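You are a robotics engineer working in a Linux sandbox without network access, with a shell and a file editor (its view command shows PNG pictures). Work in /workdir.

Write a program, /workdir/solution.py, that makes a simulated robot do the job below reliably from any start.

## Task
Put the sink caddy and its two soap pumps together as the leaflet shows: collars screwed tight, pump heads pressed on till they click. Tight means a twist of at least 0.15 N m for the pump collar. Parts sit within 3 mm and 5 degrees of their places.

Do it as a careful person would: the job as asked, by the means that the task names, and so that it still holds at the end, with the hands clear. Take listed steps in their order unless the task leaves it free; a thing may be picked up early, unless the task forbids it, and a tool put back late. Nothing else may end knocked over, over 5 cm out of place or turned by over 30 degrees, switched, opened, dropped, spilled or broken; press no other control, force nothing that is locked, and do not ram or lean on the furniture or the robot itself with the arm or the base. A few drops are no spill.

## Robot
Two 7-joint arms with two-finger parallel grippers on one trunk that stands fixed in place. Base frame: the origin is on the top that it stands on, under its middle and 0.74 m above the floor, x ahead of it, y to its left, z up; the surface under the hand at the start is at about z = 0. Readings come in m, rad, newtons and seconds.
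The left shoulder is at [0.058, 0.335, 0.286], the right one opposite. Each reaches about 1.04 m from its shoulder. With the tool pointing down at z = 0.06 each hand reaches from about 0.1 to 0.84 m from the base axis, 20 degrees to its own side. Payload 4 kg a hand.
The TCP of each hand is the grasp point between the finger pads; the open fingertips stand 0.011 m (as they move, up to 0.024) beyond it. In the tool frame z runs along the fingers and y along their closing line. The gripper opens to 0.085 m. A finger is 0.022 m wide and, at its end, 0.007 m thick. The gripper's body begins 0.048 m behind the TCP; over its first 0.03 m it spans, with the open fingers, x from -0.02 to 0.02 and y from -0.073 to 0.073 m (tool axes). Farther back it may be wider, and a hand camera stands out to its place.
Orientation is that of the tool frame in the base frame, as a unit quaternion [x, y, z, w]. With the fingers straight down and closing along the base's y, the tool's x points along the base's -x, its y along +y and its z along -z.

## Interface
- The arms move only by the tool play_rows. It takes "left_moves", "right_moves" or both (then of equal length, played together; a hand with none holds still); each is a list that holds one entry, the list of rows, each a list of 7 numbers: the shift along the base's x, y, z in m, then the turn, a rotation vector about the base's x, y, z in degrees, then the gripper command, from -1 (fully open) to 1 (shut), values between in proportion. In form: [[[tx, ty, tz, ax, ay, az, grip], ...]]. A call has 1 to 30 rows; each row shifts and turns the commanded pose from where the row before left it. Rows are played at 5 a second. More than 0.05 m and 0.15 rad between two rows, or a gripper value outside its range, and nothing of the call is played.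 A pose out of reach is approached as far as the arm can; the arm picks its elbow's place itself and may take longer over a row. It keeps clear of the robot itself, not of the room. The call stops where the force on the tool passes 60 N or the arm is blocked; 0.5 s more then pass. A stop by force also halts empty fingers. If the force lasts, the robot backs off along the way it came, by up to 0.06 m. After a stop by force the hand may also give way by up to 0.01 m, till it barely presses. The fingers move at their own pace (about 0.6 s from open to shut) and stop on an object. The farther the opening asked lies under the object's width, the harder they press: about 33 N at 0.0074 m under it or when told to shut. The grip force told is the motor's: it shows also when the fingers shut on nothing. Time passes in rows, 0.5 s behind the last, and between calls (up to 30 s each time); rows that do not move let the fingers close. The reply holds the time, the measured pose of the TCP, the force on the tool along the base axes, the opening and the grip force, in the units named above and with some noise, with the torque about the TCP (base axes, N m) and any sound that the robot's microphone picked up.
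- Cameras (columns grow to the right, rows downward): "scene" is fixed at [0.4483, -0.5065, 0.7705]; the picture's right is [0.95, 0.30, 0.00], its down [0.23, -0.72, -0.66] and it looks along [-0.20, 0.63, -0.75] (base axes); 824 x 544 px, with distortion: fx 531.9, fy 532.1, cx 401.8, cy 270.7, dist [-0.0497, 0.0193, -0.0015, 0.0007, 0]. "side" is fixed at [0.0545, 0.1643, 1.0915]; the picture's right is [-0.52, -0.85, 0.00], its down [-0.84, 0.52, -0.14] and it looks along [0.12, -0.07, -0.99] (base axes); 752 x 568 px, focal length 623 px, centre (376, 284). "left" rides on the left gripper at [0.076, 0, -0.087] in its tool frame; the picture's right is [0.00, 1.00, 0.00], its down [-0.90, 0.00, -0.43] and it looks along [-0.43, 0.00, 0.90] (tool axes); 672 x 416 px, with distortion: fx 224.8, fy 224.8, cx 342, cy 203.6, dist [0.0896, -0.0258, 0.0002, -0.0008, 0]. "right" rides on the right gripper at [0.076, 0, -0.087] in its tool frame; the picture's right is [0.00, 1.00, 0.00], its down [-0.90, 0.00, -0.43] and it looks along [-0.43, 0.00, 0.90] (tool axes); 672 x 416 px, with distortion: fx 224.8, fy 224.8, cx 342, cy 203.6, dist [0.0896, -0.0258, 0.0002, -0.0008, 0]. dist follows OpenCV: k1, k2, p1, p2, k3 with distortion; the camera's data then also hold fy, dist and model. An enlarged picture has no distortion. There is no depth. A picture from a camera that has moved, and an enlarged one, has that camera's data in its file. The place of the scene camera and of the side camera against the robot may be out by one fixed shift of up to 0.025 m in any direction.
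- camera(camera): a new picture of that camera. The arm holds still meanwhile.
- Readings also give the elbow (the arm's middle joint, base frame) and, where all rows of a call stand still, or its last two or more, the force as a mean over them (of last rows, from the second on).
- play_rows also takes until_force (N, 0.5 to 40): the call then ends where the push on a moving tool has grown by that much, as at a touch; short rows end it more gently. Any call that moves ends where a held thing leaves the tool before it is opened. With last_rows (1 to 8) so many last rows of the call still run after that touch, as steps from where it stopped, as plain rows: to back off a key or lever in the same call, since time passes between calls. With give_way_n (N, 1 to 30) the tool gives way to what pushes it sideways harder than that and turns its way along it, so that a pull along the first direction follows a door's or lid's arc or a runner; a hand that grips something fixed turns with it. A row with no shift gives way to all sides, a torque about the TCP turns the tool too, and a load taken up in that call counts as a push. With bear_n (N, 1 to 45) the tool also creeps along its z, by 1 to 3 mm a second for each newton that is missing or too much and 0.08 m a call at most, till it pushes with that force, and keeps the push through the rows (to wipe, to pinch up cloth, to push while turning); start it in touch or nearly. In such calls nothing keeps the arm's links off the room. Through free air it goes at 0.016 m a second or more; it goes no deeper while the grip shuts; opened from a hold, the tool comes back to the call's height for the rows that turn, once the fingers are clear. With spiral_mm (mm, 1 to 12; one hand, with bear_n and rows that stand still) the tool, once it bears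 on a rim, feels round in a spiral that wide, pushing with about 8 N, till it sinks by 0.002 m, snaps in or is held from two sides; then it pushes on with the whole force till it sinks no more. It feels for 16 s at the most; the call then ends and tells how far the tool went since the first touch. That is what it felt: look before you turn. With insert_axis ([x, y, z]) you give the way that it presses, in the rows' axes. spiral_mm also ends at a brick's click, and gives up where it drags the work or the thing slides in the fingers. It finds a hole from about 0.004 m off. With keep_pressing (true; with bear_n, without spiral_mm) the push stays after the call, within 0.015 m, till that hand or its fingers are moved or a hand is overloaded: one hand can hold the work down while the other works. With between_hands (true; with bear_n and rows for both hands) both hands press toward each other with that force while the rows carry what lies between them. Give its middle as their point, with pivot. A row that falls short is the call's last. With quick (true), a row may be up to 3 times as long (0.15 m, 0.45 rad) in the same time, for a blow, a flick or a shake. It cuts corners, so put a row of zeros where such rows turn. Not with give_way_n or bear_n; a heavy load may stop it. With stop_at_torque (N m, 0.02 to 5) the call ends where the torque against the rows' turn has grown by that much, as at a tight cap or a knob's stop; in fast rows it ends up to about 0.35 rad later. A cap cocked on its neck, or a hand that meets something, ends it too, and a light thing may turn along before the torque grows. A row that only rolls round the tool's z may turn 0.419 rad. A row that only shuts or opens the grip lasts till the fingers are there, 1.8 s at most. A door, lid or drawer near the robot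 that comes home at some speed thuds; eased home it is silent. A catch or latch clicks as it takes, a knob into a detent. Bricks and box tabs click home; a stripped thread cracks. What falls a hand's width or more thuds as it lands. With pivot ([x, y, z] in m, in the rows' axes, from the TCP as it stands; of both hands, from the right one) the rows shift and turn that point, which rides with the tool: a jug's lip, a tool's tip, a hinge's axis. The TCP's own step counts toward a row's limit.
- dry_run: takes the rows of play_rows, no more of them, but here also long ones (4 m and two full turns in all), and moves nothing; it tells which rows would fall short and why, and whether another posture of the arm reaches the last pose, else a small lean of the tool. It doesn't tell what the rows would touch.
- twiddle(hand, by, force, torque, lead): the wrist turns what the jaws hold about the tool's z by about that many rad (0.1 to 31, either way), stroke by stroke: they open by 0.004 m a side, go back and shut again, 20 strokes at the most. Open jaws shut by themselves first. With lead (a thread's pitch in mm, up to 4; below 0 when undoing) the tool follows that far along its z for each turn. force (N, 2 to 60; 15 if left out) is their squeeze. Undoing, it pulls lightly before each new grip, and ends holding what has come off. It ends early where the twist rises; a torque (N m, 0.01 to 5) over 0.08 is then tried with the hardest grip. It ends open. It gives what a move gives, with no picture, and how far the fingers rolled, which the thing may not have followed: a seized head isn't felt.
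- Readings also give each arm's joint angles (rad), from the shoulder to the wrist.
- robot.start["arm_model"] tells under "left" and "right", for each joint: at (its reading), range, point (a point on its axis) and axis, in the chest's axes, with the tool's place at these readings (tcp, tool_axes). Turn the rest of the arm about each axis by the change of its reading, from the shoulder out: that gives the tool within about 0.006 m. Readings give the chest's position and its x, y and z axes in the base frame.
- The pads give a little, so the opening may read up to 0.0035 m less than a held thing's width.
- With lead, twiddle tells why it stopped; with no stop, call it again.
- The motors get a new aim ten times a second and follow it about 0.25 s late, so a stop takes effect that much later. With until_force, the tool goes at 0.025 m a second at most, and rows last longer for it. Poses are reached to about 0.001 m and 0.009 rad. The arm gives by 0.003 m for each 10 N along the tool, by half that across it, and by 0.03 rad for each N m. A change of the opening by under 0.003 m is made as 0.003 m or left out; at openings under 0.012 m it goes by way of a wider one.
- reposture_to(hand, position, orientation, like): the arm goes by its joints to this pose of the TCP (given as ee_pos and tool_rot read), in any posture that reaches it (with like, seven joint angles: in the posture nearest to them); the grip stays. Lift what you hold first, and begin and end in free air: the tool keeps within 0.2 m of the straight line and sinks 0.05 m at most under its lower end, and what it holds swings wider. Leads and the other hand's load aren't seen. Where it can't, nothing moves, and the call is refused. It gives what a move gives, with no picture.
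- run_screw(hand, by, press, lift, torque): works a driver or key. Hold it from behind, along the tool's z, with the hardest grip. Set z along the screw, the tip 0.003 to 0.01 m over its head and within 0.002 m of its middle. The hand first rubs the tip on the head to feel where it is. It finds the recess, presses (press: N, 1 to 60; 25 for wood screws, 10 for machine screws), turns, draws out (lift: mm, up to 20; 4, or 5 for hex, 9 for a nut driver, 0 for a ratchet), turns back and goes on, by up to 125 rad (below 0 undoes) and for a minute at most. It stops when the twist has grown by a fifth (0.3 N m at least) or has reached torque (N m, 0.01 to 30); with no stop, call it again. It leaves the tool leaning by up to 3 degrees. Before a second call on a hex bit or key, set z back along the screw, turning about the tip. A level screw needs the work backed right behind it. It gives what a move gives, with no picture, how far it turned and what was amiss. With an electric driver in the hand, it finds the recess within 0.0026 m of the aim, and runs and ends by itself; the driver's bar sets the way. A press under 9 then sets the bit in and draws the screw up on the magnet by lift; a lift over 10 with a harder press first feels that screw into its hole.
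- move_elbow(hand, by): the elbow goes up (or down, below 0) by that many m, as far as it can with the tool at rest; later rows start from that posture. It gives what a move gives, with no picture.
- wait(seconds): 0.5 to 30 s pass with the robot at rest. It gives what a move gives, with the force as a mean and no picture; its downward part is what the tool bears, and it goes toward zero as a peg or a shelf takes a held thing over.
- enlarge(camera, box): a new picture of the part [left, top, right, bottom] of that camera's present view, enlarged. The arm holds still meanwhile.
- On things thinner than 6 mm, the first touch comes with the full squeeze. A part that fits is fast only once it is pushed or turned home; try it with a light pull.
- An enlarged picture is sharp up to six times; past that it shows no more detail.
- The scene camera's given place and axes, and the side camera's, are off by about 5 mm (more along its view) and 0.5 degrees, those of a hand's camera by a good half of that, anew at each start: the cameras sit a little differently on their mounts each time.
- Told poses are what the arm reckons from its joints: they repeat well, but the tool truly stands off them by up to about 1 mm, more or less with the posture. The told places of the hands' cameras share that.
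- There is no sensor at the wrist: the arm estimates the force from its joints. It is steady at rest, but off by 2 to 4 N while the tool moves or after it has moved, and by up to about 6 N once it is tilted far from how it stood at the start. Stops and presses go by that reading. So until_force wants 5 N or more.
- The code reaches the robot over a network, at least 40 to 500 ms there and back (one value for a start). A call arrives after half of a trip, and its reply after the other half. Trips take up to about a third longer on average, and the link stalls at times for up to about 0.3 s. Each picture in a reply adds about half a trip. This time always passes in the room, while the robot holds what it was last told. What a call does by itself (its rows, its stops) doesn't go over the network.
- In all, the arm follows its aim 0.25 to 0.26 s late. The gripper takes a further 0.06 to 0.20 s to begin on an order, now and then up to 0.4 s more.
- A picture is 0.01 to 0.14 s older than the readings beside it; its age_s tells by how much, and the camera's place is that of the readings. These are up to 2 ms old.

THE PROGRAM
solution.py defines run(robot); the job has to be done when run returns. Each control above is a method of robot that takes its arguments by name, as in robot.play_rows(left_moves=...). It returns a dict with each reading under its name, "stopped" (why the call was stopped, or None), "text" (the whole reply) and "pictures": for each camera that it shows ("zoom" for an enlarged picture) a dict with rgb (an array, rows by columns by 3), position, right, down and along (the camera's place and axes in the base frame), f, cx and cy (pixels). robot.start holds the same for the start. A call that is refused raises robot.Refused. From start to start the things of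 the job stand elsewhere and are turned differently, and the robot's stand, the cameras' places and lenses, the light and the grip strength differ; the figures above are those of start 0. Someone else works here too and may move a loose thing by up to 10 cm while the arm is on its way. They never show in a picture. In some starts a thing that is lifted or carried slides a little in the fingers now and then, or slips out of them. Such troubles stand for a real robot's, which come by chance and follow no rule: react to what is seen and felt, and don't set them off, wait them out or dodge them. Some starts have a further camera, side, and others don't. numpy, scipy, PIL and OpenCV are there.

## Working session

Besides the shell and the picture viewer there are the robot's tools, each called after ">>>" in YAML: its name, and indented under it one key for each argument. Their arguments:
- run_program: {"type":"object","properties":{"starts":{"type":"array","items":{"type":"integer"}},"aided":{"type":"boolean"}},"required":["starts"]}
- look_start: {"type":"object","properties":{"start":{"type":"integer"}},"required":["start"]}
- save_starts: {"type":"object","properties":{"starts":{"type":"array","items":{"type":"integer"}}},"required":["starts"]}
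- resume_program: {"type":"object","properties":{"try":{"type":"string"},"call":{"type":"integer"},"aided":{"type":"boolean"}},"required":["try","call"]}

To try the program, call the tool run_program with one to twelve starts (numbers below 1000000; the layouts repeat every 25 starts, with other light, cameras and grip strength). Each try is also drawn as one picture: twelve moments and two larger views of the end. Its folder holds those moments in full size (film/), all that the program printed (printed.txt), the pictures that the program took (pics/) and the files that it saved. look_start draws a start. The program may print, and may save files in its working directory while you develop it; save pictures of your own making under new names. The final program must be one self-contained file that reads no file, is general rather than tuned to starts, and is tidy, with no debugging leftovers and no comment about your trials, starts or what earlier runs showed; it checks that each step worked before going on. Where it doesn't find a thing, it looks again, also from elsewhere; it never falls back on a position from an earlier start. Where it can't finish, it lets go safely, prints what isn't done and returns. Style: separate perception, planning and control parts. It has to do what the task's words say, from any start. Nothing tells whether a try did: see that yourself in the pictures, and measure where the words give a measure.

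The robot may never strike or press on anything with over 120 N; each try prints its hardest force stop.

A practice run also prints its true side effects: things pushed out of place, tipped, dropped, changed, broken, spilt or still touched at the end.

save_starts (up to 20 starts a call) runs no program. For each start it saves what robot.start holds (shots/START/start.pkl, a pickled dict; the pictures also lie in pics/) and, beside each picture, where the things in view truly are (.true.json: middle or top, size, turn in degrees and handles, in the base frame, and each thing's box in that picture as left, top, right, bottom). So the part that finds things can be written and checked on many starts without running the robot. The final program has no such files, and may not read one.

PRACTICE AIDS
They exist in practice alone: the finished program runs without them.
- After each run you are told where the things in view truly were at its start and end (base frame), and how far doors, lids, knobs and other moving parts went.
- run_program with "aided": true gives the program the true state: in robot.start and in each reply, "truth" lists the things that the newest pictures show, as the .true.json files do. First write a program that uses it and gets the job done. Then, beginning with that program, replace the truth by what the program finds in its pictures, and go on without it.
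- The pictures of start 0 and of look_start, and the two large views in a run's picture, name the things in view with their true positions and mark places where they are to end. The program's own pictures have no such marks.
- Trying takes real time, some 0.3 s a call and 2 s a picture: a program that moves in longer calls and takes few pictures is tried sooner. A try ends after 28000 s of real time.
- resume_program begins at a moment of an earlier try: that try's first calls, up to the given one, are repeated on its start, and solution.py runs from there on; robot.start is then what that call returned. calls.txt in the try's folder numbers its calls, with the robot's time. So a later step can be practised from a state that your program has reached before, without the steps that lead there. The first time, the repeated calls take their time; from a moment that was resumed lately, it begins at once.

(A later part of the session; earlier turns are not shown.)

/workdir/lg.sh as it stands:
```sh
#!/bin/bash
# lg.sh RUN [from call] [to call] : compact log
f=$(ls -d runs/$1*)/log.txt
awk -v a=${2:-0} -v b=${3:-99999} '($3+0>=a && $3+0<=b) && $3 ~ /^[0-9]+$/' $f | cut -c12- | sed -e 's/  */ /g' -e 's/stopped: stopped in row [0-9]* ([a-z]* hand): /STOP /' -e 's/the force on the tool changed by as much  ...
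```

>>> run_program:
  starts: [75,76,77,78,79,80,81,82,83,84,85,86]
  aided: true

```text
start 75: the program ran to its end; ended at 1556 s after 972 calls; force stops 0; side effects: none; picture: runs/026_start75/film.png
truly, at the start (base frame, m): sink caddy middle [0.3, 0.078, 0.018], turned -168.0 degrees; amber soap bottle middle [0.216, 0.221, 0.052], turned -105.0 degrees; pump barrel middle [0.224, -0.188, 0.072], turned 153.0 degrees; pump spring middle [0.14, 0.229, 0.013], turned -145.0 degrees; pump plunger middle [0.143, -0.147, 0.041], turned 153.0 degrees; green soap bottle middle [0.311, -0.231, 0.052], turned -24.0 degrees; pump barrel middle [0.184, -0.168, 0.072], turned 153.0 degrees; pump spring middle [0.415, -0.238, 0.013], turned 7.0 degrees; pump plunger middle [0.108, -0.129, 0.041], turned 153.0 degrees; brush cup middle [0.207, 0.382, 0.024], turned 62.0 degrees; pot brush middle [0.374, 0.276, 0.041], turned 76.0 degrees; pump collar middle [0.296, 0.287, 0.015], turned 55.0 degrees; pump head middle [0.368, 0.349, 0.012], turned -153.0 degrees; pump collar middle [0.098, 0.074, 0.015], turned -171.0 degrees; pump head middle [0.492, -0.011, 0.012], turned -60.0 degrees; thumb nut middle [0.385, 0.608, 0.008], turned 180.0 degrees
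truly, at the end (base frame, m): sink caddy middle [0.3, 0.078, 0.018], turned -168.0 degrees; amber soap bottle middle [0.227, 0.062, 0.06], turned -78.0 degrees; pump barrel middle [0.375, 0.094, 0.071], turned 98.0 degrees; pump spring middle [0.228, 0.062, 0.095], turned -132.0 degrees; pump plunger middle [0.375, 0.093, 0.135], turned 106.0 degrees; green soap bottle middle [0.375, 0.093, 0.06], turned 13.0 degrees; pump barrel middle [0.227, 0.062, 0.071], turned 162.0 degrees; pump spring middle [0.375, 0.094, 0.095], turned 39.0 degrees; pump plunger middle [0.227, 0.062, 0.135], turned 145.0 degrees; brush cup middle [0.3, 0.079, 0.032], turned 164.0 degrees; pot brush middle [0.301, 0.079, 0.053], turned -21.0 degrees; pump collar middle [0.227, 0.062, 0.114], turned 47.0 degrees; pump head middle [0.378, 0.08, 0.161], turned 12.0 degrees; pump collar middle [0.375, 0.093, 0.114], turned -174.0 degrees; pump head middle [0.23, 0.048, 0.161], turned 12.0 degrees; impeller middle [0.264, 0.69, 0.013], turned 180.0 degrees
Setback: the green bottle slipped out of the left hand.
Setback: the green bottle slipped out of the right hand.
Setback: the barrel slipped out of the left hand.
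Setback: the barrel slipped out of the left hand.
Setback: the spring slipped out of the right hand.
Setback: the plunger slipped out of the left hand.
Setback: the collar slipped out of the right hand.
Setback: the collar slipped out of the right hand.
Setback: the brush slipped out of the right hand.
All steps are done.

start 76: the program ran to its end; ended at 875 s after 584 calls; force stops 2, the hardest at 87 N; side effects: caddy bottle is still touched; caddy collar is still touched; picture: runs/026_start76/film.png
truly, at the start (base frame, m): sink caddy middle [0.315, -0.424, 0.018], turned 178.0 degrees; amber soap bottle middle [0.377, -0.204, 0.052], turned 5.0 degrees; pump barrel middle [0.29, -0.597, 0.072], turned 149.0 degrees; pump spring middle [0.224, -0.11, 0.013], turned 17.0 degrees; pump plunger middle [0.213, -0.551, 0.041], turned 149.0 degrees; green soap bottle middle [0.155, -0.843, 0.052], turned 154.0 degrees; pump barrel middle [0.252, -0.575, 0.072], turned 149.0 degrees; pump spring middle [0.433, -0.598, 0.013], turned 100.0 degrees; pump plunger middle [0.179, -0.53, 0.041], turned 149.0 degrees; brush cup middle [0.023, -0.223, 0.024], turned 119.0 degrees; pot brush middle [0.148, -0.251, 0.041], turned 95.0 degrees; pump collar middle [0.306, -0.239, 0.015], turned -88.0 degrees; pump head middle [0.499, -0.453, 0.012], turned 133.0 degrees; pump collar middle [0.294, -0.681, 0.015], turned 76.0 degrees; pump head middle [0.206, -0.759, 0.012], turned -19.0 degrees; leaflet middle [0.551, -0.083, 0.133], turned -86.0 degrees
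truly, at the end (base frame, m): sink caddy middle [0.08, -0.71, 0.018], turned 60.0 degrees; amber soap bottle middle [0.18, -0.776, 0.301], turned 2.0 degrees; pump barrel middle [0.044, -0.776, 0.072], turned 150.0 degrees; pump spring middle [0.045, -0.776, 0.095], turned 0.0 degrees; pump plunger middle [0.044, -0.776, 0.135], turned 141.0 degrees; green soap bottle middle [0.043, -0.775, 0.06], turned 150.0 degrees; pump barrel middle [0.18, -0.777, 0.312], turned 0.0 degrees; pump spring middle [0.179, -0.778, 0.336], turned -32.0 degrees; pump plunger middle [0.18, -0.779, 0.376], turned 25.0 degrees; brush cup middle [0.023, -0.223, 0.024], turned 119.0 degrees; pot brush middle [0.148, -0.251, 0.041], turned 95.0 degrees; pump collar middle [0.306, -0.239, 0.015], turned -88.0 degrees; pump head middle [0.499, -0.453, 0.012], turned 133.0 degrees; pump collar middle [0.18, -0.778, 0.364], turned -87.0 degrees; pump head middle [0.206, -0.759, 0.012], turned -19.0 degrees; fan grille middle [0.244, 0.802, 0.015], turned -75.0 degrees
truly, parts that move: window handle turns from 0 (shut) to 90 (open) degrees: 0 at the start, 0 to 0 on the way, 0 at the end
Setback: the amber bottle slipped out of the right hand.
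Setback: the barrel slipped out of the right hand.
Setback: the plunger slipped out of the right hand.
Setback: the plunger is not where it was.
Setback: not found again: caddy.
FAILED collar for the amber bottle
Cannot go on: too many setbacks.
Not done: collar for the amber bottle, collar for the green bottle, head for the amber bottle, head for the green bottle, cup, brush

start 77: the program did not end by itself; ended at 875 s after 570 calls; force stops 0; side effects: none; picture: runs/026_start77/film.png
truly, at the start (base frame, m): sink caddy middle [0.364, -0.418, 0.018], turned 1.0 degrees; amber soap bottle middle [0.149, -0.45, 0.052], turned 160.0 degrees; pump barrel middle [0.348, -0.68, 0.072], turned -158.0 degrees; pump spring middle [0.375, -0.341, 0.013], turned 36.0 degrees; pump plunger middle [0.264, -0.713, 0.041], turned -158.0 degrees; green soap bottle middle [0.111, -0.569, 0.052], turned -135.0 degrees; pump barrel middle [0.307, -0.696, 0.072], turned -158.0 degrees; pump spring middle [0.216, -0.987, 0.013], turned -50.0 degrees; pump plunger middle [0.227, -0.728, 0.041], turned -158.0 degrees; brush cup middle [0.411, -0.188, 0.024], turned 47.0 degrees; pot brush middle [0.185, -0.356, 0.041], turned -145.0 degrees; pump collar middle [0.297, -0.515, 0.015], turned 21.0 degrees; pump head middle [0.235, -0.587, 0.012], turned 58.0 degrees; pump collar middle [0.437, -0.542, 0.015], turned 102.0 degrees; pump head middle [0.356, -0.574, 0.012], turned -80.0 degrees; thumb nut middle [0.385, 0.046, 0.008], turned 180.0 degrees
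truly, at the end (base frame, m): sink caddy middle [0.364, -0.418, 0.018], turned 1.0 degrees; amber soap bottle middle [0.287, -0.421, 0.06], turned -178.0 degrees; pump barrel middle [0.287, -0.421, 0.072], turned -149.0 degrees; pump spring middle [0.455, -0.182, 0.006], turned 81.0 degrees; pump plunger middle [0.264, -0.713, 0.041], turned -158.0 degrees; green soap bottle middle [0.44, -0.416, 0.06], turned 91.0 degrees; pump barrel middle [0.439, -0.416, 0.072], turned 135.0 degrees; pump plunger middle [0.227, -0.727, 0.041], turned -158.0 degrees; brush cup middle [0.26, -0.199, 0.024], turned 36.0 degrees; pot brush middle [0.185, -0.356, 0.041], turned -145.0 degrees; pump collar middle [0.297, -0.515, 0.015], turned 21.0 degrees; pump head middle [0.235, -0.587, 0.012], turned 58.0 degrees; pump collar middle [0.437, -0.542, 0.015], turned 102.0 degrees; pump head middle [0.485, -0.74, 0.012], turned 89.0 degrees; leaflet middle [0.609, 0.4, 0.133], turned -90.0 degrees; drip stand middle [0.286, -0.704, 0.038], turned -68.0 degrees
Setback: the amber bottle slipped out of the right hand.
Setback: the barrel slipped out of the right hand.
Setback: the spring slipped out of the right hand.

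start 78: the program ran to its end; ended at 2003 s after 981 calls; force stops 0; side effects: none; picture: runs/026_start78/film.png
truly, at the start (base frame, m): sink caddy middle [0.178, 0.095, 0.018], turned -139.0 degrees; amber soap bottle middle [0.274, 0.028, 0.052], turned -159.0 degrees; pump barrel middle [0.102, -0.218, 0.072], turned 135.0 degrees; pump spring middle [0.297, 0.262, 0.013], turned 130.0 degrees; pump plunger middle [0.038, -0.155, 0.041], turned 135.0 degrees; green soap bottle middle [-0.141, 0.018, 0.052], turned 85.0 degrees; pump barrel middle [0.071, -0.187, 0.072], turned 135.0 degrees; pump spring middle [0.135, -0.124, 0.013], turned -89.0 degrees; pump plunger middle [0.01, -0.127, 0.041], turned 135.0 degrees; brush cup middle [0.171, 0.258, 0.024], turned 63.0 degrees; pot brush middle [0.515, 0.256, 0.041], turned 94.0 degrees; pump collar middle [0.377, 0.221, 0.015], turned 112.0 degrees; pump head middle [0.286, -0.136, 0.012], turned -92.0 degrees; pump collar middle [0.054, 0.114, 0.015], turned 164.0 degrees; pump head middle [0.213, -0.045, 0.012], turned -155.0 degrees; leaflet middle [0.54, -0.003, 0.133], turned -143.0 degrees
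truly, at the end (base frame, m): sink caddy middle [0.179, 0.093, 0.018], turned -139.0 degrees; amber soap bottle middle [0.121, 0.044, 0.06], turned -141.0 degrees; pump barrel middle [0.236, 0.143, 0.072], turned 102.0 degrees; pump spring middle [0.287, 0.338, 0.006], turned -148.0 degrees; pump plunger middle [0.038, -0.155, 0.041], turned 135.0 degrees; green soap bottle middle [0.236, 0.144, 0.06], turned -49.0 degrees; pump barrel middle [0.121, 0.043, 0.071], turned 60.0 degrees; pump spring middle [0.121, 0.043, 0.095], turned -87.0 degrees; pump plunger middle [0.121, 0.044, 0.135], turned -151.0 degrees; brush cup middle [0.179, 0.093, 0.032], turned 27.0 degrees; pot brush middle [0.18, 0.093, 0.053], turned -103.0 degrees; pump collar middle [0.121, 0.044, 0.114], turned 29.0 degrees; pump head middle [0.239, 0.059, 0.012], turned -82.0 degrees; pump collar middle [-0.011, 0.161, 0.015], turned 163.0 degrees; pump head middle [0.313, -0.23, 0.009], turned 105.0 degrees
Setback: the spring slipped out of the right hand.
Setback: the fingers did not close on the spring.
Setback: the spring is not where it was.
Setback: the fingers did not close on the spring.
Setback: the spring is not where it was.
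Setback: the fingers did not close on the spring.
FAILED spring for the green bottle
Setback: the fingers met something beside the head.
Setback: the head is not where it was.
Setback: the head slipped out of the left hand.
Setback: the head is not where it was.
Setback: the head slipped out of the right hand.
FAILED head for the amber bottle
Setback: the brush slipped out of the right hand.
All steps are done.

start 79: the program ran to its end; ended at 1749 s after 1043 calls; force stops 0; side effects: none; picture: runs/026_start79/film.png
truly, at the start (base frame, m): sink caddy middle [0.31, 0.284, 0.018], turned -74.0 degrees; amber soap bottle middle [0.381, 0.105, 0.052], turned -119.0 degrees; pump barrel middle [0.233, -0.125, 0.072], turned 152.0 degrees; pump spring middle [0.253, 0.479, 0.013], turned 77.0 degrees; pump plunger middle [0.153, -0.083, 0.041], turned 152.0 degrees; green soap bottle middle [0.283, -0.28, 0.052], turned 38.0 degrees; pump barrel middle [0.194, -0.105, 0.072], turned 152.0 degrees; pump spring middle [0.255, 0.002, 0.013], turned -25.0 degrees; pump plunger middle [0.118, -0.064, 0.041], turned 152.0 degrees; brush cup middle [0.16, 0.285, 0.024], turned -126.0 degrees; pot brush middle [0.387, 0.576, 0.041], turned 57.0 degrees; pump collar middle [0.086, 0.238, 0.015], turned -93.0 degrees; pump head middle [0.161, 0.113, 0.012], turned -72.0 degrees; pump collar middle [0.247, 0.077, 0.015], turned 16.0 degrees; pump head middle [0.441, -0.095, 0.012], turned 130.0 degrees; thumb nut middle [0.385, 0.646, 0.008], turned 180.0 degrees
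truly, at the end (base frame, m): sink caddy middle [0.31, 0.284, 0.018], turned -74.0 degrees; amber soap bottle middle [0.289, 0.357, 0.06], turned 16.0 degrees; pump barrel middle [0.29, 0.356, 0.071], turned 132.0 degrees; pump spring middle [0.33, 0.21, 0.095], turned 6.0 degrees; pump plunger middle [0.33, 0.211, 0.135], turned 122.0 degrees; green soap bottle middle [0.33, 0.211, 0.06], turned -75.0 degrees; pump barrel middle [0.33, 0.211, 0.071], turned -166.0 degrees; pump spring middle [0.29, 0.355, 0.095], turned 66.0 degrees; pump plunger middle [0.289, 0.356, 0.135], turned 134.0 degrees; brush cup middle [0.309, 0.284, 0.032], turned -36.0 degrees; pot brush middle [0.309, 0.284, 0.053], turned 53.0 degrees; pump collar middle [0.289, 0.357, 0.114], turned -79.0 degrees; pump head middle [0.276, 0.353, 0.161], turned -74.0 degrees; pump collar middle [0.33, 0.211, 0.114], turned 110.0 degrees; pump head middle [0.317, 0.207, 0.161], turned -75.0 degrees; impeller middle [0.264, 0.79, 0.013], turned 180.0 degrees
Setback: the amber bottle slipped out of the right hand.
Setback: the barrel slipped out of the left hand.
Setback: the spring slipped out of the left hand.
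Setback: the collar slipped out of the right hand.
Setback: the right arm was stopped: it fell short of its aim.
Setback: the plunger is not where it was.
Setback: the cup slipped out of the right hand.
All steps are done.

start 80: the program ran to its end; ended at 2164 s after 1282 calls; force stops 0; side effects: none; picture: runs/026_start80/film.png
truly, at the start (base frame, m): sink caddy middle [0.316, 0.165, 0.018], turned -127.0 degrees; amber soap bottle middle [0.208, -0.031, 0.052], turned 114.0 degrees; pump barrel middle [0.158, -0.162, 0.072], turned 134.0 degrees; pump spring middle [0.522, 0.351, 0.013], turned -12.0 degrees; pump plunger middle [0.095, -0.097, 0.041], turned 134.0 degrees; green soap bottle middle [0.001, 0.112, 0.052], turned 110.0 degrees; pump barrel middle [0.127, -0.13, 0.072], turned 134.0 degrees; pump spring middle [-0.085, 0.128, 0.013], turned -31.0 degrees; pump plunger middle [0.067, -0.069, 0.041], turned 134.0 degrees; brush cup middle [0.607, 0.276, 0.024], turned -174.0 degrees; pot brush middle [0.239, 0.443, 0.041], turned -83.0 degrees; pump collar middle [0.113, 0.226, 0.015], turned -45.0 degrees; pump head middle [0.206, 0.193, 0.012], turned -21.0 degrees; pump collar middle [0.03, -0.175, 0.015], turned 169.0 degrees; pump head middle [-0.259, 0.007, 0.012], turned -80.0 degrees; grease filter middle [0.552, 0.46, 0.009], turned 135.0 degrees
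truly, at the end (base frame, m): sink caddy middle [0.316, 0.165, 0.018], turned -127.0 degrees; amber soap bottle middle [0.27, 0.105, 0.06], turned 52.0 degrees; pump barrel middle [0.363, 0.225, 0.071], turned -155.0 degrees; pump spring middle [0.27, 0.105, 0.095], turned -19.0 degrees; pump plunger middle [0.363, 0.225, 0.135], turned 178.0 degrees; green soap bottle middle [0.362, 0.225, 0.06], turned 144.0 degrees; pump barrel middle [0.27, 0.105, 0.071], turned -118.0 degrees; pump plunger middle [0.27, 0.105, 0.135], turned 144.0 degrees; brush cup middle [0.317, 0.165, 0.032], turned 173.0 degrees; pot brush middle [0.316, 0.164, 0.053], turned 149.0 degrees; pump collar middle [0.27, 0.105, 0.114], turned -82.0 degrees; pump head middle [0.373, 0.217, 0.161], turned 52.0 degrees; pump collar middle [0.362, 0.225, 0.114], turned -144.0 degrees; pump head middle [0.281, 0.096, 0.161], turned 52.0 degrees
Setback: the barrel slipped out of the left hand.
Setback: the barrel slipped out of the left hand.
Setback: the plunger slipped out of the left hand.
Setback: the plunger slipped out of the left hand.
Setback: the collar slipped out of the left hand.
Setback: the collar slipped out of the left hand.
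Setback: the collar for the green bottle does not go in.
Setback: the head slipped out of the right hand.
Setback: the head slipped out of the right hand.
Setback: the fingers met something beside the head.
Setback: the head is not where it was.
Setback: the head for the green bottle does not go in.
Setback: the cup slipped out of the left hand.
All steps are done.

start 81: the program ran to its end; ended at 1552 s after 1030 calls; force stops 0; side effects: none; picture: runs/026_start81/film.png
truly, at the start (base frame, m): sink caddy middle [0.332, -0.539, 0.018], turned -175.0 degrees; amber soap bottle middle [0.021, -0.55, 0.052], turned 22.0 degrees; pump barrel middle [0.328, -0.671, 0.072], turned -176.0 degrees; pump spring middle [0.422, -0.329, 0.013], turned -76.0 degrees; pump plunger middle [0.238, -0.677, 0.041], turned -176.0 degrees; green soap bottle middle [0.43, -0.732, 0.052], turned 80.0 degrees; pump barrel middle [0.284, -0.674, 0.072], turned -176.0 degrees; pump spring middle [0.47, -0.89, 0.013], turned 145.0 degrees; pump plunger middle [0.198, -0.68, 0.041], turned -176.0 degrees; brush cup middle [0.315, -0.358, 0.024], turned -85.0 degrees; pot brush middle [0.194, -0.308, 0.041], turned -174.0 degrees; pump collar middle [0.399, -0.437, 0.015], turned 110.0 degrees; pump head middle [0.207, -0.429, 0.012], turned 177.0 degrees; pump collar middle [0.031, -0.421, 0.015], turned 54.0 degrees; pump head middle [0.249, -0.79, 0.012], turned 170.0 degrees; thumb nut middle [0.335, -0.004, 0.008], turned 180.0 degrees
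truly, at the end (base frame, m): sink caddy middle [0.331, -0.539, 0.018], turned -176.0 degrees; amber soap bottle middle [0.408, -0.534, 0.06], turned 4.0 degrees; pump barrel middle [0.408, -0.534, 0.071], turned -175.0 degrees; pump spring middle [0.255, -0.546, 0.095], turned -61.0 degrees; pump plunger middle [0.408, -0.535, 0.135], turned 179.0 degrees; green soap bottle middle [0.256, -0.545, 0.06], turned 94.0 degrees; pump barrel middle [0.256, -0.546, 0.071], turned -166.0 degrees; pump spring middle [0.408, -0.535, 0.095], turned 122.0 degrees; pump plunger middle [0.256, -0.545, 0.135], turned 101.0 degrees; brush cup middle [0.331, -0.54, 0.032], turned 33.0 degrees; pot brush middle [0.273, -0.619, 0.021], turned -89.0 degrees; pump collar middle [0.408, -0.534, 0.114], turned 43.0 degrees; pump head middle [0.407, -0.521, 0.161], turned -174.0 degrees; pump collar middle [0.256, -0.545, 0.114], turned 32.0 degrees; pump head middle [0.255, -0.531, 0.161], turned -176.0 degrees; drip stand middle [0.263, -0.679, 0.038], turned -88.0 degrees
Setback: the barrel slipped out of the right hand.
Setback: the spring slipped out of the right hand.
Setback: the plunger slipped out of the right hand.
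Setback: the head slipped out of the right hand.
Setback: the head slipped out of the right hand.
Setback: the fingers did not close on the head.
Setback: the head is not where it was.
Setback: the cup slipped out of the right hand.
Setback: the brush slipped out of the right hand.
Setback: no hand can get at the brush.
FAILED brush
All steps are done.

start 82: the program ran to its end; ended at 1323 s after 896 calls; force stops 0; side effects: caddy plunger on the floor; picture: runs/026_start82/film.png
truly, at the start (base frame, m): sink caddy middle [0.214, -0.307, 0.018], turned -108.0 degrees; amber soap bottle middle [0.337, -0.374, 0.052], turned 165.0 degrees; pump barrel middle [0.297, -0.525, 0.072], turned 161.0 degrees; pump spring middle [0.157, -0.097, 0.013], turned 133.0 degrees; pump plunger middle [0.211, -0.496, 0.041], turned 161.0 degrees; green soap bottle middle [0.379, -0.711, 0.052], turned 77.0 degrees; pump barrel middle [0.255, -0.511, 0.072], turned 161.0 degrees; pump spring middle [0.036, -0.794, 0.013], turned 108.0 degrees; pump plunger middle [0.173, -0.483, 0.041], turned 161.0 degrees; brush cup middle [0.361, 0.029, 0.024], turned -99.0 degrees; pot brush middle [0.39, -0.214, 0.041], turned 39.0 degrees; pump collar middle [0.237, 0.009, 0.015], turned 151.0 degrees; pump head middle [0.266, -0.627, 0.012], turned -164.0 degrees; pump collar middle [0.366, -0.488, 0.015], turned 98.0 degrees; pump head middle [0.038, -0.439, 0.012], turned 169.0 degrees; leaflet middle [0.568, -0.14, 0.133], turned -93.0 degrees
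truly, at the end (base frame, m): sink caddy middle [0.1, -0.67, 0.018], turned 150.0 degrees; amber soap bottle middle [0.034, -0.632, 0.06], turned 149.0 degrees; pump barrel middle [0.035, -0.632, 0.071], turned 128.0 degrees; pump spring middle [0.034, -0.632, 0.095], turned 19.0 degrees; pump plunger middle [0.131, -1.674, -0.735], turned 45.0 degrees; green soap bottle middle [0.165, -0.708, 0.06], turned 59.0 degrees; pump barrel middle [0.165, -0.708, 0.072], turned 170.0 degrees; pump spring middle [0.166, -0.708, 0.095], turned -159.0 degrees; pump plunger middle [0.034, -0.632, 0.135], turned 149.0 degrees; brush cup middle [0.101, -0.67, 0.032], turned -83.0 degrees; pot brush middle [0.1, -0.67, 0.053], turned 104.0 degrees; pump collar middle [0.034, -0.632, 0.114], turned 136.0 degrees; pump head middle [0.027, -0.644, 0.161], turned -30.0 degrees; pump collar middle [0.366, -0.488, 0.015], turned 98.0 degrees; pump head middle [0.086, -0.459, 0.012], turned 149.0 degrees; fan housing middle [0.24, 0.668, 0.042], turned -90.0 degrees
Setback: the barrel slipped out of the right hand.
Setback: the spring slipped out of the right hand.
Setback: the spring slipped out of the right hand.
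Setback: the plunger slipped out of the right hand.
Setback: no hand can get at the plunger for the green bottle.
FAILED plunger for the green bottle
Setback: the cup slipped out of the right hand.
Setback: the brush slipped out of the right hand.
All steps are done.

start 83: the program ran to its end; ended at 1905 s after 1080 calls; force stops 0; side effects: caddy head on the floor; picture: runs/026_start83/film.png
truly, at the start (base frame, m): sink caddy middle [0.157, -0.015, 0.018], turned 92.0 degrees; amber soap bottle middle [0.29, -0.244, 0.052], turned -121.0 degrees; pump barrel middle [0.274, -0.47, 0.072], turned 170.0 degrees; pump spring middle [0.176, -0.188, 0.013], turned -165.0 degrees; pump plunger middle [0.185, -0.454, 0.041], turned 170.0 degrees; green soap bottle middle [0.393, -0.616, 0.052], turned 112.0 degrees; pump barrel middle [0.23, -0.462, 0.072], turned 170.0 degrees; pump spring middle [0.148, -0.542, 0.013], turned -74.0 degrees; pump plunger middle [0.146, -0.448, 0.041], turned 170.0 degrees; brush cup middle [0.298, 0.039, 0.024], turned -107.0 degrees; pot brush middle [0.381, -0.174, 0.041], turned -138.0 degrees; pump collar middle [0.371, -0.324, 0.015], turned -137.0 degrees; pump head middle [0.469, -0.381, 0.012], turned 147.0 degrees; pump collar middle [0.277, -0.144, 0.015], turned -87.0 degrees; pump head middle [0.505, -0.486, 0.012], turned 25.0 degrees; leaflet middle [0.553, 0.048, 0.133], turned -92.0 degrees
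truly, at the end (base frame, m): sink caddy middle [0.156, -0.015, 0.018], turned 91.0 degrees; amber soap bottle middle [0.154, 0.061, 0.06], turned -89.0 degrees; pump barrel middle [0.154, 0.061, 0.071], turned -178.0 degrees; pump spring middle [0.154, 0.06, 0.095], turned -159.0 degrees; pump plunger middle [0.158, -0.091, 0.135], turned -159.0 degrees; green soap bottle middle [0.158, -0.091, 0.06], turned -86.0 degrees; pump barrel middle [0.158, -0.091, 0.071], turned 40.0 degrees; pump spring middle [0.158, -0.091, 0.095], turned 59.0 degrees; pump plunger middle [0.154, 0.061, 0.135], turned 169.0 degrees; brush cup middle [0.157, -0.015, 0.032], turned -157.0 degrees; pot brush middle [0.158, -0.015, 0.053], turned 24.0 degrees; pump collar middle [0.158, -0.091, 0.114], turned 138.0 degrees; pump head middle [-0.281, -0.673, -0.728], turned 38.0 degrees; pump collar middle [0.154, 0.061, 0.114], turned -98.0 degrees; pump head middle [0.14, 0.061, 0.161], turned -89.0 degrees; fan housing middle [0.29, 0.718, 0.042], turned -90.0 degrees
truly, parts that move: window handle turns from 0 (shut) to 90 (open) degrees: 0 at the start, 0 to 0 on the way, 0 at the end
Setback: the barrel slipped out of the right hand.
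Setback: the barrel slipped out of the right hand.
Setback: the plunger slipped out of the right hand.
Setback: the collar slipped out of the right hand.
Setback: the collar slipped out of the left hand.
Setback: the plunger is not where it was.
Setback: the head slipped out of the right hand.
Setback: not found again: head.
FAILED head for the green bottle
Setback: the brush slipped out of the left hand.
All steps are done.

start 84: the program ran to its end; ended at 1760 s after 1003 calls; force stops 0; side effects: none; picture: runs/026_start84/film.png
truly, at the start (base frame, m): sink caddy middle [0.137, -0.087, 0.018], turned 107.0 degrees; amber soap bottle middle [0.266, -0.321, 0.052], turned 94.0 degrees; pump barrel middle [0.26, -0.45, 0.072], turned 168.0 degrees; pump spring middle [0.292, -0.141, 0.013], turned -178.0 degrees; pump plunger middle [0.171, -0.432, 0.041], turned 168.0 degrees; green soap bottle middle [0.153, -0.652, 0.052], turned 136.0 degrees; pump barrel middle [0.216, -0.441, 0.072], turned 168.0 degrees; pump spring middle [0.392, -0.436, 0.013], turned 59.0 degrees; pump plunger middle [0.132, -0.423, 0.041], turned 168.0 degrees; brush cup middle [0.094, 0.147, 0.024], turned -55.0 degrees; pot brush middle [0.268, 0.013, 0.041], turned 6.0 degrees; pump collar middle [0.349, 0.047, 0.015], turned -85.0 degrees; pump head middle [0.436, -0.2, 0.012], turned 83.0 degrees; pump collar middle [0.416, -0.557, 0.015], turned 17.0 degrees; pump head middle [0.441, -0.283, 0.012], turned 150.0 degrees; leaflet middle [0.541, 0.05, 0.133], turned -95.0 degrees
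truly, at the end (base frame, m): sink caddy middle [0.137, -0.087, 0.018], turned 107.0 degrees; amber soap bottle middle [0.114, -0.014, 0.06], turned -72.0 degrees; pump barrel middle [0.114, -0.013, 0.071], turned -142.0 degrees; pump spring middle [0.114, -0.014, 0.095], turned -171.0 degrees; pump plunger middle [0.16, -0.16, 0.135], turned -137.0 degrees; green soap bottle middle [0.16, -0.16, 0.06], turned -161.0 degrees; pump barrel middle [0.161, -0.16, 0.071], turned 103.0 degrees; pump spring middle [0.16, -0.161, 0.095], turned 170.0 degrees; pump plunger middle [0.114, -0.014, 0.135], turned -151.0 degrees; brush cup middle [0.137, -0.086, 0.032], turned -42.0 degrees; pot brush middle [0.137, -0.086, 0.053], turned -7.0 degrees; pump collar middle [0.16, -0.16, 0.114], turned 177.0 degrees; pump head middle [0.147, -0.164, 0.161], turned -72.0 degrees; pump collar middle [0.114, -0.014, 0.114], turned 2.0 degrees; pump head middle [0.101, -0.018, 0.161], turned -72.0 degrees; fan housing middle [0.24, 0.768, 0.042], turned -90.0 degrees
Setback: the amber bottle slipped out of the left hand.
Setback: the barrel slipped out of the left hand.
Setback: the spring slipped out of the left hand.
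Setback: the collar slipped out of the right hand.
Setback: the plunger is not where it was.
Setback: the head slipped out of the right hand.
Setback: the cup slipped out of the right hand.
All steps are done.

start 85: the program ran to its end; ended at 1701 s after 936 calls; force stops 0; side effects: none; picture: runs/026_start85/film.png
truly, at the start (base frame, m): sink caddy middle [0.247, -0.522, 0.018], turned 104.0 degrees; amber soap bottle middle [0.41, -0.609, 0.052], turned -161.0 degrees; pump barrel middle [0.348, -0.77, 0.072], turned -180.0 degrees; pump spring middle [0.234, -0.305, 0.013], turned 12.0 degrees; pump plunger middle [0.258, -0.77, 0.041], turned -180.0 degrees; green soap bottle middle [0.054, -0.655, 0.052], turned -159.0 degrees; pump barrel middle [0.304, -0.77, 0.072], turned -180.0 degrees; pump spring middle [0.151, -0.854, 0.013], turned 112.0 degrees; pump plunger middle [0.218, -0.77, 0.041], turned -180.0 degrees; brush cup middle [0.356, -0.338, 0.024], turned 151.0 degrees; pot brush middle [0.169, -0.261, 0.041], turned 158.0 degrees; pump collar middle [0.128, -0.413, 0.015], turned 130.0 degrees; pump head middle [0.5, -0.71, 0.012], turned -175.0 degrees; pump collar middle [0.4, -0.87, 0.015], turned 110.0 degrees; pump head middle [0.187, -0.938, 0.012], turned 3.0 degrees; drip stand middle [0.282, -0.77, 0.038], turned -90.0 degrees
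truly, at the end (base frame, m): sink caddy middle [0.26, -0.552, 0.018], turned 45.0 degrees; amber soap bottle middle [0.314, -0.498, 0.06], turned -137.0 degrees; pump barrel middle [0.206, -0.606, 0.071], turned -168.0 degrees; pump spring middle [0.206, -0.605, 0.095], turned 2.0 degrees; pump plunger middle [0.206, -0.605, 0.135], turned -124.0 degrees; green soap bottle middle [0.206, -0.606, 0.06], turned -44.0 degrees; pump barrel middle [0.314, -0.498, 0.071], turned 163.0 degrees; pump spring middle [0.314, -0.497, 0.095], turned 126.0 degrees; pump plunger middle [0.314, -0.498, 0.135], turned 178.0 degrees; brush cup middle [0.26, -0.552, 0.032], turned -164.0 degrees; pot brush middle [0.261, -0.553, 0.053], turned -102.0 degrees; pump collar middle [0.314, -0.498, 0.114], turned 175.0 degrees; pump head middle [0.196, -0.596, 0.161], turned -134.0 degrees; pump collar middle [0.206, -0.606, 0.114], turned -25.0 degrees; pump head middle [0.304, -0.488, 0.161], turned -135.0 degrees; drip stand middle [0.282, -0.77, 0.038], turned -90.0 degrees
Setback: the green bottle slipped out of the right hand.
Setback: the barrel slipped out of the right hand.
Setback: the collar slipped out of the right hand.
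Setback: the collar is not where it was.
Setback: the head is not where it was.
Setback: the head slipped out of the right hand.
Setback: the brush slipped out of the right hand.
All steps are done.

start 86: the program ran to its end; ended at 1032 s after 633 calls; force stops 0; side effects: caddy collar on the floor; picture: runs/026_start86/film.png
truly, at the start (base frame, m): sink caddy middle [0.226, 0.199, 0.018], turned -30.0 degrees; amber soap bottle middle [0.402, 0.183, 0.052], turned 163.0 degrees; pump barrel middle [0.261, 0.047, 0.072], turned -147.0 degrees; pump spring middle [0.309, 0.514, 0.013], turned -88.0 degrees; pump plunger middle [0.186, -0.003, 0.041], turned -147.0 degrees; green soap bottle middle [0.443, 0.052, 0.052], turned -56.0 degrees; pump barrel middle [0.224, 0.023, 0.072], turned -147.0 degrees; pump spring middle [0.037, -0.064, 0.013], turned 49.0 degrees; pump plunger middle [0.152, -0.025, 0.041], turned -147.0 degrees; brush cup middle [0.205, 0.347, 0.024], turned -72.0 degrees; pot brush middle [0.112, 0.417, 0.041], turned 8.0 degrees; pump collar middle [0.284, 0.426, 0.015], turned 9.0 degrees; pump head middle [0.254, 0.49, 0.012], turned -71.0 degrees; pump collar middle [0.238, -0.148, 0.015], turned -73.0 degrees; pump head middle [0.274, -0.307, 0.012], turned -94.0 degrees; leaflet middle [0.572, 0.379, 0.133], turned -91.0 degrees
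truly, at the end (base frame, m): sink caddy middle [0.379, -0.11, 0.018], turned -60.0 degrees; amber soap bottle middle [0.441, 0.293, 0.026], turned 177.0 degrees; pump barrel middle [0.419, -0.174, 0.072], turned -151.0 degrees; pump spring middle [0.419, -0.174, 0.095], turned -84.0 degrees; pump plunger middle [0.186, -0.002, 0.041], turned -147.0 degrees; green soap bottle middle [0.418, -0.175, 0.06], turned -60.0 degrees; pump barrel middle [0.224, 0.023, 0.072], turned -147.0 degrees; pump spring middle [0.037, -0.064, 0.013], turned 49.0 degrees; pump plunger middle [0.419, -0.174, 0.135], turned -150.0 degrees; brush cup middle [0.38, -0.109, 0.032], turned 78.0 degrees; pot brush middle [0.38, -0.109, 0.053], turned -27.0 degrees; pump collar middle [0.284, 0.426, 0.015], turned 9.0 degrees; pump head middle [0.254, 0.49, 0.012], turned -71.0 degrees; pump collar middle [0.273, -0.745, -0.725], turned 103.0 degrees; pump head middle [0.274, -0.307, 0.012], turned -94.0 degrees; impeller middle [0.214, 0.84, 0.013], turned 180.0 degrees
Setback: the amber bottle slipped out of the right hand.
Setback: no hand can get at the amber bottle.
FAILED amber bottle
Setback: the collar slipped out of the left hand.
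Setback: not found again: collar.
FAILED collar for the green bottle
Setback: the brush slipped out of the left hand.
All steps are done.
```

```bash
cd /workdir; cat lq.sh; ls runs/026_start77; tail -n 25 runs/026_start77/log.txt | cut -c1-220; tail -n 5 runs/026_start77/calls.txt | cut -c1-200; tail -n 20 runs/026_start77/printed.txt
```

```text
#!/bin/bash
# quiet log: no weak bear_out lines, no routes
W=${W:-140} ./lg.sh "$@" | awk '!/route |HEARD|SHUT/ { if ($0 ~ /bear_out/) { match($0, /\[.[0-9.]+/); s = substr($0, RSTART + 2, RLENGTH - 2); if (s + 0 <= 0.5 || $1 == last) next; last = $1 } print }'
calls.txt
film
film.png
log.txt
pics
printed.txt
rec
room.png
solution.py
 1250  116  538   822    verdict spring sup 0.56 tint 1.00 REJECTED
 1254  116  540   829 scan p209 right [ 0.4177 -0.2     0.3402]
 1258  118  542   832    m212 bear_out spring sup ['0.46'] change -0.7 -5.6 -0.1 0.0 0.1 -14.5 true tilt 90 centre err [-70.844  229.7356  -0.2716]
 1258  118  542   832    verdict spring sup 0.46 tint 0.99 REJECTED
 1260  118  543   832    m213 bear_out spring sup ['0.79'] change 4.2 -12.0 -0.4 0.0 -0.2 6.3 true tilt 90 centre err [-236.7502 -295.4331   -0.6304]
 1260  118  543   832    verdict spring sup 0.79 tint 1.00 REJECTED
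 1262  118  544   832    m214 bear_out spring sup ['0.41'] change 2.1 -3.8 -0.2 -0.0 0.1 13.1 true tilt 90 centre err [-66.9476 411.1541  -0.4302]
 1263  118  545   832    m215 bear_out spring sup ['0.43'] change -1.0 2.5 0.1 0.0 0.8 -7.5 true tilt 90 centre err [-71.1096 292.5505  -0.1291]
 1269  119  547   838 scan p214 right [ 0.4177 -0.2001  0.3398]
 1276  120  549   841    m216 bear_out spring sup ['0.44'] change 0.2 -7.5 -0.2 0.0 0.4 -8.1 true tilt 90 centre err [-69.7147 228.0426  -0.3936]
 1278  120  550   841    m217 bear_out spring sup ['0.43'] change 1.8 -3.7 -0.0 -0.0 -0.2 -11.5 true tilt 90 centre err [-70.2075 292.0874  -0.2476]
 1279  121  551   841    m218 bear_out spring sup ['0.40'] change 0.3 -0.3 -0.0 -0.0 0.6 11.7 true tilt 90 centre err [-69.3332 418.0876  -0.2218]
 1281  121  552   841    m219 bear_out spring sup ['0.32'] change -2.9 0.8 -0.0 0.0 0.0 0.0 true tilt 90 centre err [ 7.5351 -0.8051  6.7328]
 1286  121  554   846 scan p219 right [ 0.4168 -0.1998  0.3396]
 1290  122  556   848    m220 bear_out spring sup ['0.44'] change 1.1 -2.6 0.1 -0.0 0.1 0.7 true tilt 90 centre err [-227.8615 -351.9298   -0.0975]
 1292  123  557   848    m221 bear_out spring sup ['0.30'] change 2.6 1.2 0.0 -0.0 0.1 13.6 true tilt 90 centre err [ 71.0575 104.0263  -0.1735]
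 1293  123  558   848    m222 bear_out spring sup ['0.13'] change 0.7 -0.5 -0.0 -0.0 -0.0 -0.0 true tilt 90 centre err [ 61.189  102.4062   6.7222]
 1295  123  559   848    m223 bear_out spring sup ['0.35'] change 7.8 -5.8 0.2 -0.0 0.1 2.3 true tilt 90 centre err [76.2934 73.1101 -0.0222]
 1298  123  561   853 scan p224 right [ 0.5865 -0.1389  0.3405]
 1303  124  563   856    m224 bear_out spring sup ['0.66'] change -0.6 2.5 -0.1 0.0 0.4 -2.9 true tilt 90 centre err [-164.5985 -350.1452   -0.3344]
 1303  125  563   856    verdict spring sup 0.66 tint 0.74 REJECTED
 1304  125  564   856    m225 bear_out spring sup ['0.43'] change -4.3 -5.5 -0.1 -0.0 -0.3 -31.4 true tilt 90 centre err [-71.7939 291.0878  -0.3108]
 1306  125  565   856    m226 bear_out spring sup ['0.70'] change -0.1 2.0 -0.2 -0.0 0.3 46.3 true tilt 90 centre err [ 0.4354  0.4569 -0.3592]
 1307  126  565   856 carved 39 (array([1., 0., 0.]), np.float64(0.73))
 1312  128  566   862 dock get spring left [ 0.443  -0.1785  0.0057] tilt -15 cost 1.1
566 862.0 s play_rows
567 865.6 s play_rows
568 868.9 s reposture_to
569 871.8 s reposture_to
570 874.6 s reposture_to
Setback: the amber bottle slipped out of the right hand.
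Setback: the barrel slipped out of the right hand.
Setback: the spring slipped out of the right hand.
```

```bash
cd /workdir; grep -n "STEP collar" runs/026_start76/log.txt | head -2; awk '/STEP collar/{f=1} f' runs/026_start76/log.txt | cut -c1-230 | head -90
```

```text
297: 1039   74  463   658 STEP collar for the amber bottle
 1039   74  463   658 STEP collar for the amber bottle
 1045   76  464   661 dock get collar right [ 0.294  -0.6817  0.    ] tilt 0 cost 0.3
 1058   76  467   676    m182 measure collar sup ['0.61'] change -0.2 -0.4 -0.3 -0.0 -0.1 0.0 err 0.2 -0.4 -0.3 yaw 0.0 tilt 0.1/0
 1062   76  470   679    m183 measure collar sup ['0.64', '0.68'] change 0.1 0.1 0.0 0.1 -0.1 -0.0 err 0.3 -0.3 -0.3 yaw 0.0 tilt 0.1/0
 1068   76  475   686    grip collar 0.0331
 1072   76  477   689 dock put collar right [ 0.1173 -0.6449  0.1078] tilt 0 cost 1.4
 1082   77  482   694    m184 measure amber bottle sup ['0.73'] change 0.0 0.3 -0.4 0.1 -0.1 -0.5 err -0.2 -0.9 1.3 yaw -0.2 tilt 0.1/0
 1084   77  483   694    m185 measure plunger sup ['0.71'] change 0.0 1.1 -0.1 0.6 0.1 -0.0 err -0.4 -0.7 -2.0 yaw 0.0 tilt 0.8/0
 1089   77  486   697    m186 measure amber bottle sup ['0.73', '0.60'] change -0.0 0.0 -0.0 0.0 0.0 0.1 err -0.2 -0.9 1.3 yaw -0.1 tilt 0.2/0
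 1091   78  487   697    m187 measure plunger sup ['0.70', '0.59'] change 0.4 0.1 1.3 0.0 -0.6 0.0 err -0.3 -0.3 -0.7 yaw 0.0 tilt 0.3/0
 1093   78  488   697    m188 measure_held collar sup ['0.83'] change 0.3 0.0 0.2 -0.1 0.1 -0.0 err -0.2 -1.0 -0.8 yaw 0.0 tilt 0.2/0
 1093   78  488   697    m189 measure_held collar sup ['0.83'] change 0.3 0.0 0.1 -0.1 0.1 -0.0 err -0.1 -1.0 -0.8 yaw 0.0 tilt 0.2/0
 1100   78  490   704    lower (0.059, 0.018) {'step': 0.003} left 18.1
 1101   78  491   706 DROP collar [ 0.1142 -0.6477  0.1213]
 1106   78  494   708    TRUTH pump collar [ 0.117 -0.644  0.123] 0
 1117   78  498   715    stopped: stopped in row 4 (right hand): the force on the tool changed by as much as was asked; the  {'until_force': 6.0} [ 0.1174 -0.6458  0.1511] F [-3.1, 1.2, -0.4]
 1117   78  498   715    lower (0.012, -0.006) {'step': 0.002} left 11.4
 1129   78  503   720    m190 measure amber bottle sup ['0.52'] change 0.8 5.9 1.3 -0.0 0.0 0.1 err 7.2 33.9 -95.4 yaw -1.0 tilt 0.2/1
 1131   78  504   720    m191 measure plunger sup ['0.18'] change 5.3 -3.3 0.0 -0.6 -0.2 -0.0 err 12.3 37.0 -98.4 yaw 0.0 tilt 0.6/1
 1131   78  504   720 PRINT Setback: the plunger is not where it was.
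 1136   79  506   722 scan p154 right [ 0.1172 -0.6452  0.2506]
 1146   79  508   725 scan p155 right [ 0.1259 -0.7037  0.3401]
 1155   80  510   728 scan p156 right [ 0.1258 -0.7045  0.3393]
 1167   81  512   733 scan p157 right [ 0.1257 -0.705   0.3404]
 1174   82  514   735    m192 bear_out caddy sup ['0.47'] change -0.3 5.2 0.0 -0.1 -0.1 6.3 
 1174   82  514   735    verdict caddy sup 0.47 tint 0.78 REJECTED
 1183   82  516   738 scan p159 right [ 0.1419 -0.7932  0.3393]
 1190   84  518   740    m193 bear_out caddy sup ['0.15'] change -1.5 -0.9 0.0 0.0 -0.0 -1.1 
 1199   84  520   744 scan p161 right [ 0.3514 -0.5734  0.3399]
 1221   85  522   753 scan p162 right [ 0.2382 -0.2655  0.3405]
 1231   85  524   757 scan p163 right [ 0.1545 -0.166   0.3398]
 1252   86  527   765 scan p164 right [ 0.2501 -0.6601  0.3398]
 1264   87  529   769 scan p165 right [ 0.502  -0.4908  0.3394]
 1271   87  531   772 scan p166 left [0.2504 0.6582 0.3394]
 1280   88  533   776 scan p167 left [0.2504 0.3298 0.3398]
 1291   89  535   781 scan p168 left [0.2382 0.2648 0.3393]
 1305   89  538   788 scan p169 left [0.3397 0.815  0.3397]
 1318   90  541   795 scan p170 left [0.3513 0.0864 0.3396]
 1333   91  544   803 scan p171 left [0.1263 0.7033 0.3399]
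 1341   91  546   806 scan p172 right [ 0.5014 -0.1694  0.3407]
 1350   92  548   811 scan p173 left [0.4884 0.6913 0.3401]
 1361   92  550   816 scan p174 right [ 0.1553 -0.495   0.3396]
 1370   93  552   820 scan p175 right [ 0.027  -0.5171  0.3405]
 1376   93  554   823 scan p176 right [ 0.0932 -0.5183  0.3393]
 1382   94  556   826 scan p177 right [ 0.1262 -0.7049  0.3404]
 1389   95  558   829 scan p178 right [ 0.1261 -0.7029  0.3398]
 1397   95  560   832 scan p179 right [ 0.1247 -0.7042  0.3396]
 1402   97  562   834    m194 bear_out caddy sup ['0.50'] change 1.3 4.3 0.2 -0.1 -0.0 6.0 
 1402   97  562   834    verdict caddy sup 0.50 tint 0.79 REJECTED
 1411   97  564   838 scan p181 right [ 0.3391 -0.8153  0.3405]
 1421   98  566   843 scan p182 right [ 0.4202 -0.6321  0.3401]
 1430   98  568   847 scan p183 right [-0.0063 -0.7042  0.3401]
 1433  100  568   847 carved 42 (array([1., 0., 0.]), np.float64(0.6800000000000002))
 1433  100  568   847 PRINT Setback: not found again: caddy.
 1433  100  568   847 FAILED collar for the amber bottle
 1433  100  568   847 dock put collar right [-0.01 -0.71  0.  ] tilt -0 cost 0.2
 1448  101  572   856    m195 measure_held collar sup ['0.29'] change 0.5 0.1 0.5 -0.0 0.1 -0.0 err -2.2 -0.9 12.7 yaw 0.0 tilt 0.3/1
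 1449  101  572   856    m196 measure_held collar sup ['0.34'] change -0.4 -0.0 -6.2 -0.0 -2.2 -0.0 err -3.1 -0.8 19.4 yaw 0.0 tilt 2.1/1
 1449  101  572   856    m197 measure_held collar sup ['0.21'] change 1.5 -0.1 4.2 0.0 -0.4 -0.1 err -1.6 -0.7 10.0 yaw 0.0 tilt 100.3/1
 1449  101  572   856    m198 measure_held collar sup ['0.24'] change 1.8 -0.0 4.2 -0.0 0.8 -0.1 err -1.4 -0.7 9.9 yaw 0.0 tilt 89.1/1
 1449  101  572   856    m199 measure_held collar sup ['0.19'] change 1.7 -0.1 3.4 -0.0 0.3 -0.1 err -1.5 -0.7 10.6 yaw 0.0 tilt 79.7/1
 1449  101  572   856    m200 measure_held collar sup ['0.26'] change 0.4 0.0 5.4 0.0 -0.5 0.0 err -2.8 -0.8 8.4 yaw 0.0 tilt 70.4/1
 1449  101  572   856    m201 measure_held collar sup ['0.35'] change 5.6 0.1 9.0 -0.0 1.4 -0.2 err 2.4 -0.9 4.7 yaw 0.0 tilt 58.5/1
 1449  101  572   856    m202 measure_held collar sup ['0.33'] change 1.2 -0.0 8.4 -0.0 9.0 -0.0 err -1.9 -0.7 5.1 yaw 0.0 tilt 40.9/1
 1449  101  572   856    m203 measure_held collar sup ['0.30'] change 3.7 -0.1 5.8 -0.0 -0.3 0.1 err 0.6 -0.6 7.7 yaw 0.0 tilt 40.2/1
 1449  101  572   856    m204 measure_held collar sup ['0.42'] change 1.8 -0.0 10.2 -0.0 -1.2 -0.0 err -1.2 -0.7 3.2 yaw 0.0 tilt 31.1/1
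 1449  101  572   856    m205 measure_held collar sup ['0.31'] change 3.8 -0.1 7.1 0.0 -4.3 -0.0 err 0.9 -0.7 6.2 yaw 0.0 tilt 24.3/1
 1449  101  572   856    m206 measure_held collar sup ['0.67'] change 3.2 -0.0 11.7 0.1 7.7 0.1 err 0.5 -0.7 1.5 yaw 0.0 tilt 2.3/1
 1449  101  572   856    m207 measure_held collar sup ['0.69'] change 2.7 -0.0 12.3 0.1 -0.8 0.0 err 0.0 -0.7 0.9 yaw 0.0 tilt 0.8/1
 1449  101  572   856    m208 measure_held collar sup ['0.69'] change 2.7 -0.0 12.4 0.1 -10.7 -0.1 err 0.0 -0.7 0.8 yaw 0.0 tilt 0.7/1
 1449  101  572   856    m209 measure_held collar sup ['0.25'] change -1.2 0.1 0.8 -0.0 0.0 0.0 err -3.6 -0.9 12.3 yaw 0.0 tilt 20.1/1
 1449  101  572   856    m210 measure_held collar sup ['0.19'] change -0.5 0.0 0.1 0.0 -0.3 -0.0 err -2.8 -0.8 13.1 yaw 0.0 tilt 29.8/1
 1449  101  572   856    m211 measure_held collar sup ['0.25'] change -2.5 0.0 -1.5 0.0 2.0 -0.0 err -4.7 -0.8 14.7 yaw 0.0 tilt 42.1/1
 1449  101  572   856    m212 measure_held collar sup ['0.30'] change -1.4 0.0 10.3 -0.0 -0.2 0.2 err -3.4 -0.8 3.0 yaw 0.0 tilt 49.9/1
 1449  101  572   856    m213 measure_held collar sup ['0.19'] change -1.2 -0.0 6.7 -0.0 1.1 0.0 err -3.2 -0.7 6.6 yaw 0.0 tilt 61.2/1
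 1449  102  572   856    m214 measure_held collar sup ['0.23'] change -1.1 -0.0 2.3 0.0 -0.6 -0.0 err -3.0 -0.7 11.1 yaw 0.0 tilt 69.4/1
 1450  102  572   856    m215 measure_held collar sup ['0.28'] change 5.0 -0.0 9.3 -0.0 4.6 0.1 err 3.2 -0.7 4.3 yaw 0.0 tilt 84.7/1
 1450  102  572   856    m216 measure_held collar sup ['0.32'] change 2.0 0.2 12.7 -0.0 3.7 -0.0 err 0.3 -0.9 1.0 yaw 0.0 tilt 93.8/1
 1450  102  572   856    m217 measure_held collar sup ['0.31'] change 2.4 0.1 12.0 -0.0 -0.9 -0.1 err 0.6 -0.8 1.8 yaw 0.0 tilt 99.2/1
 1455  102  573   860    stopped: stopped in row 6 (right hand): the force on the tool passed its limit at 79 N (the reading {} [-0.012  -0.7145  0.1112] F [-3.3, 3.3, 5.9]
 1458  102  574   861 PRINT Cannot go on: too many setbacks.
 1459  102  574   861 dock put collar right [-0.01 -0.71  0.  ] tilt 1 cost 0.2
 1466  102  577   863    m218 measure_held collar sup ['0.15'] change 0.1 0.0 0.1 -0.0 0.0 0.0 err -0.8 -0.6 -32.1 yaw 0.0 tilt 0.4/1
 1466  102  577   863    m219 measure_held collar sup ['0.16'] change 0.1 0.0 0.3 -0.0 0.5 0.0 err -0.7 -0.6 -32.2 yaw 0.0 tilt 0.8/1
 1466  102  577   863    m220 measure_held collar sup ['0.26'] change -2.5 0.1 0.2 -0.0 -4.5 -0.1 err -19.4 -0.8 -18.5 yaw 0.0 tilt 104.2/1
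 1466  102  577   863    m221 measure_held collar sup ['0.39'] change 5.3 0.0 1.0 -0.0 1.4 -0.0 err -11.3 -0.6 -22.8 yaw 0.0 tilt 88.2/1
 1466  102  577   863    m222 measure_held collar sup ['0.32'] change 2.8 0.1 2.8 -0.0 -2.4 -0.2 err -13.3 -0.8 -26.1 yaw 0.0 tilt 82.1/1
 1466  102  577   863    m223 measure_held collar sup ['0.30'] change 1.1 0.0 4.6 -0.0 4.3 -0.1 err -13.2 -0.7 -31.4 yaw 0.0 tilt 65.4/1
 1466  102  577   863    m224 measure_held collar sup ['0.22'] change -0.6 -0.0 1.6 0.0 -0.8 0.1 err -14.3 -0.6 -29.2 yaw 0.0 tilt 60.4/1
 1466  102  577   863    m225 measure_held collar sup ['0.23'] change 0.5 -0.1 -2.7 0.0 -2.3 0.1 err -11.8 -0.6 -26.3 yaw 0.0 tilt 51.9/1
```

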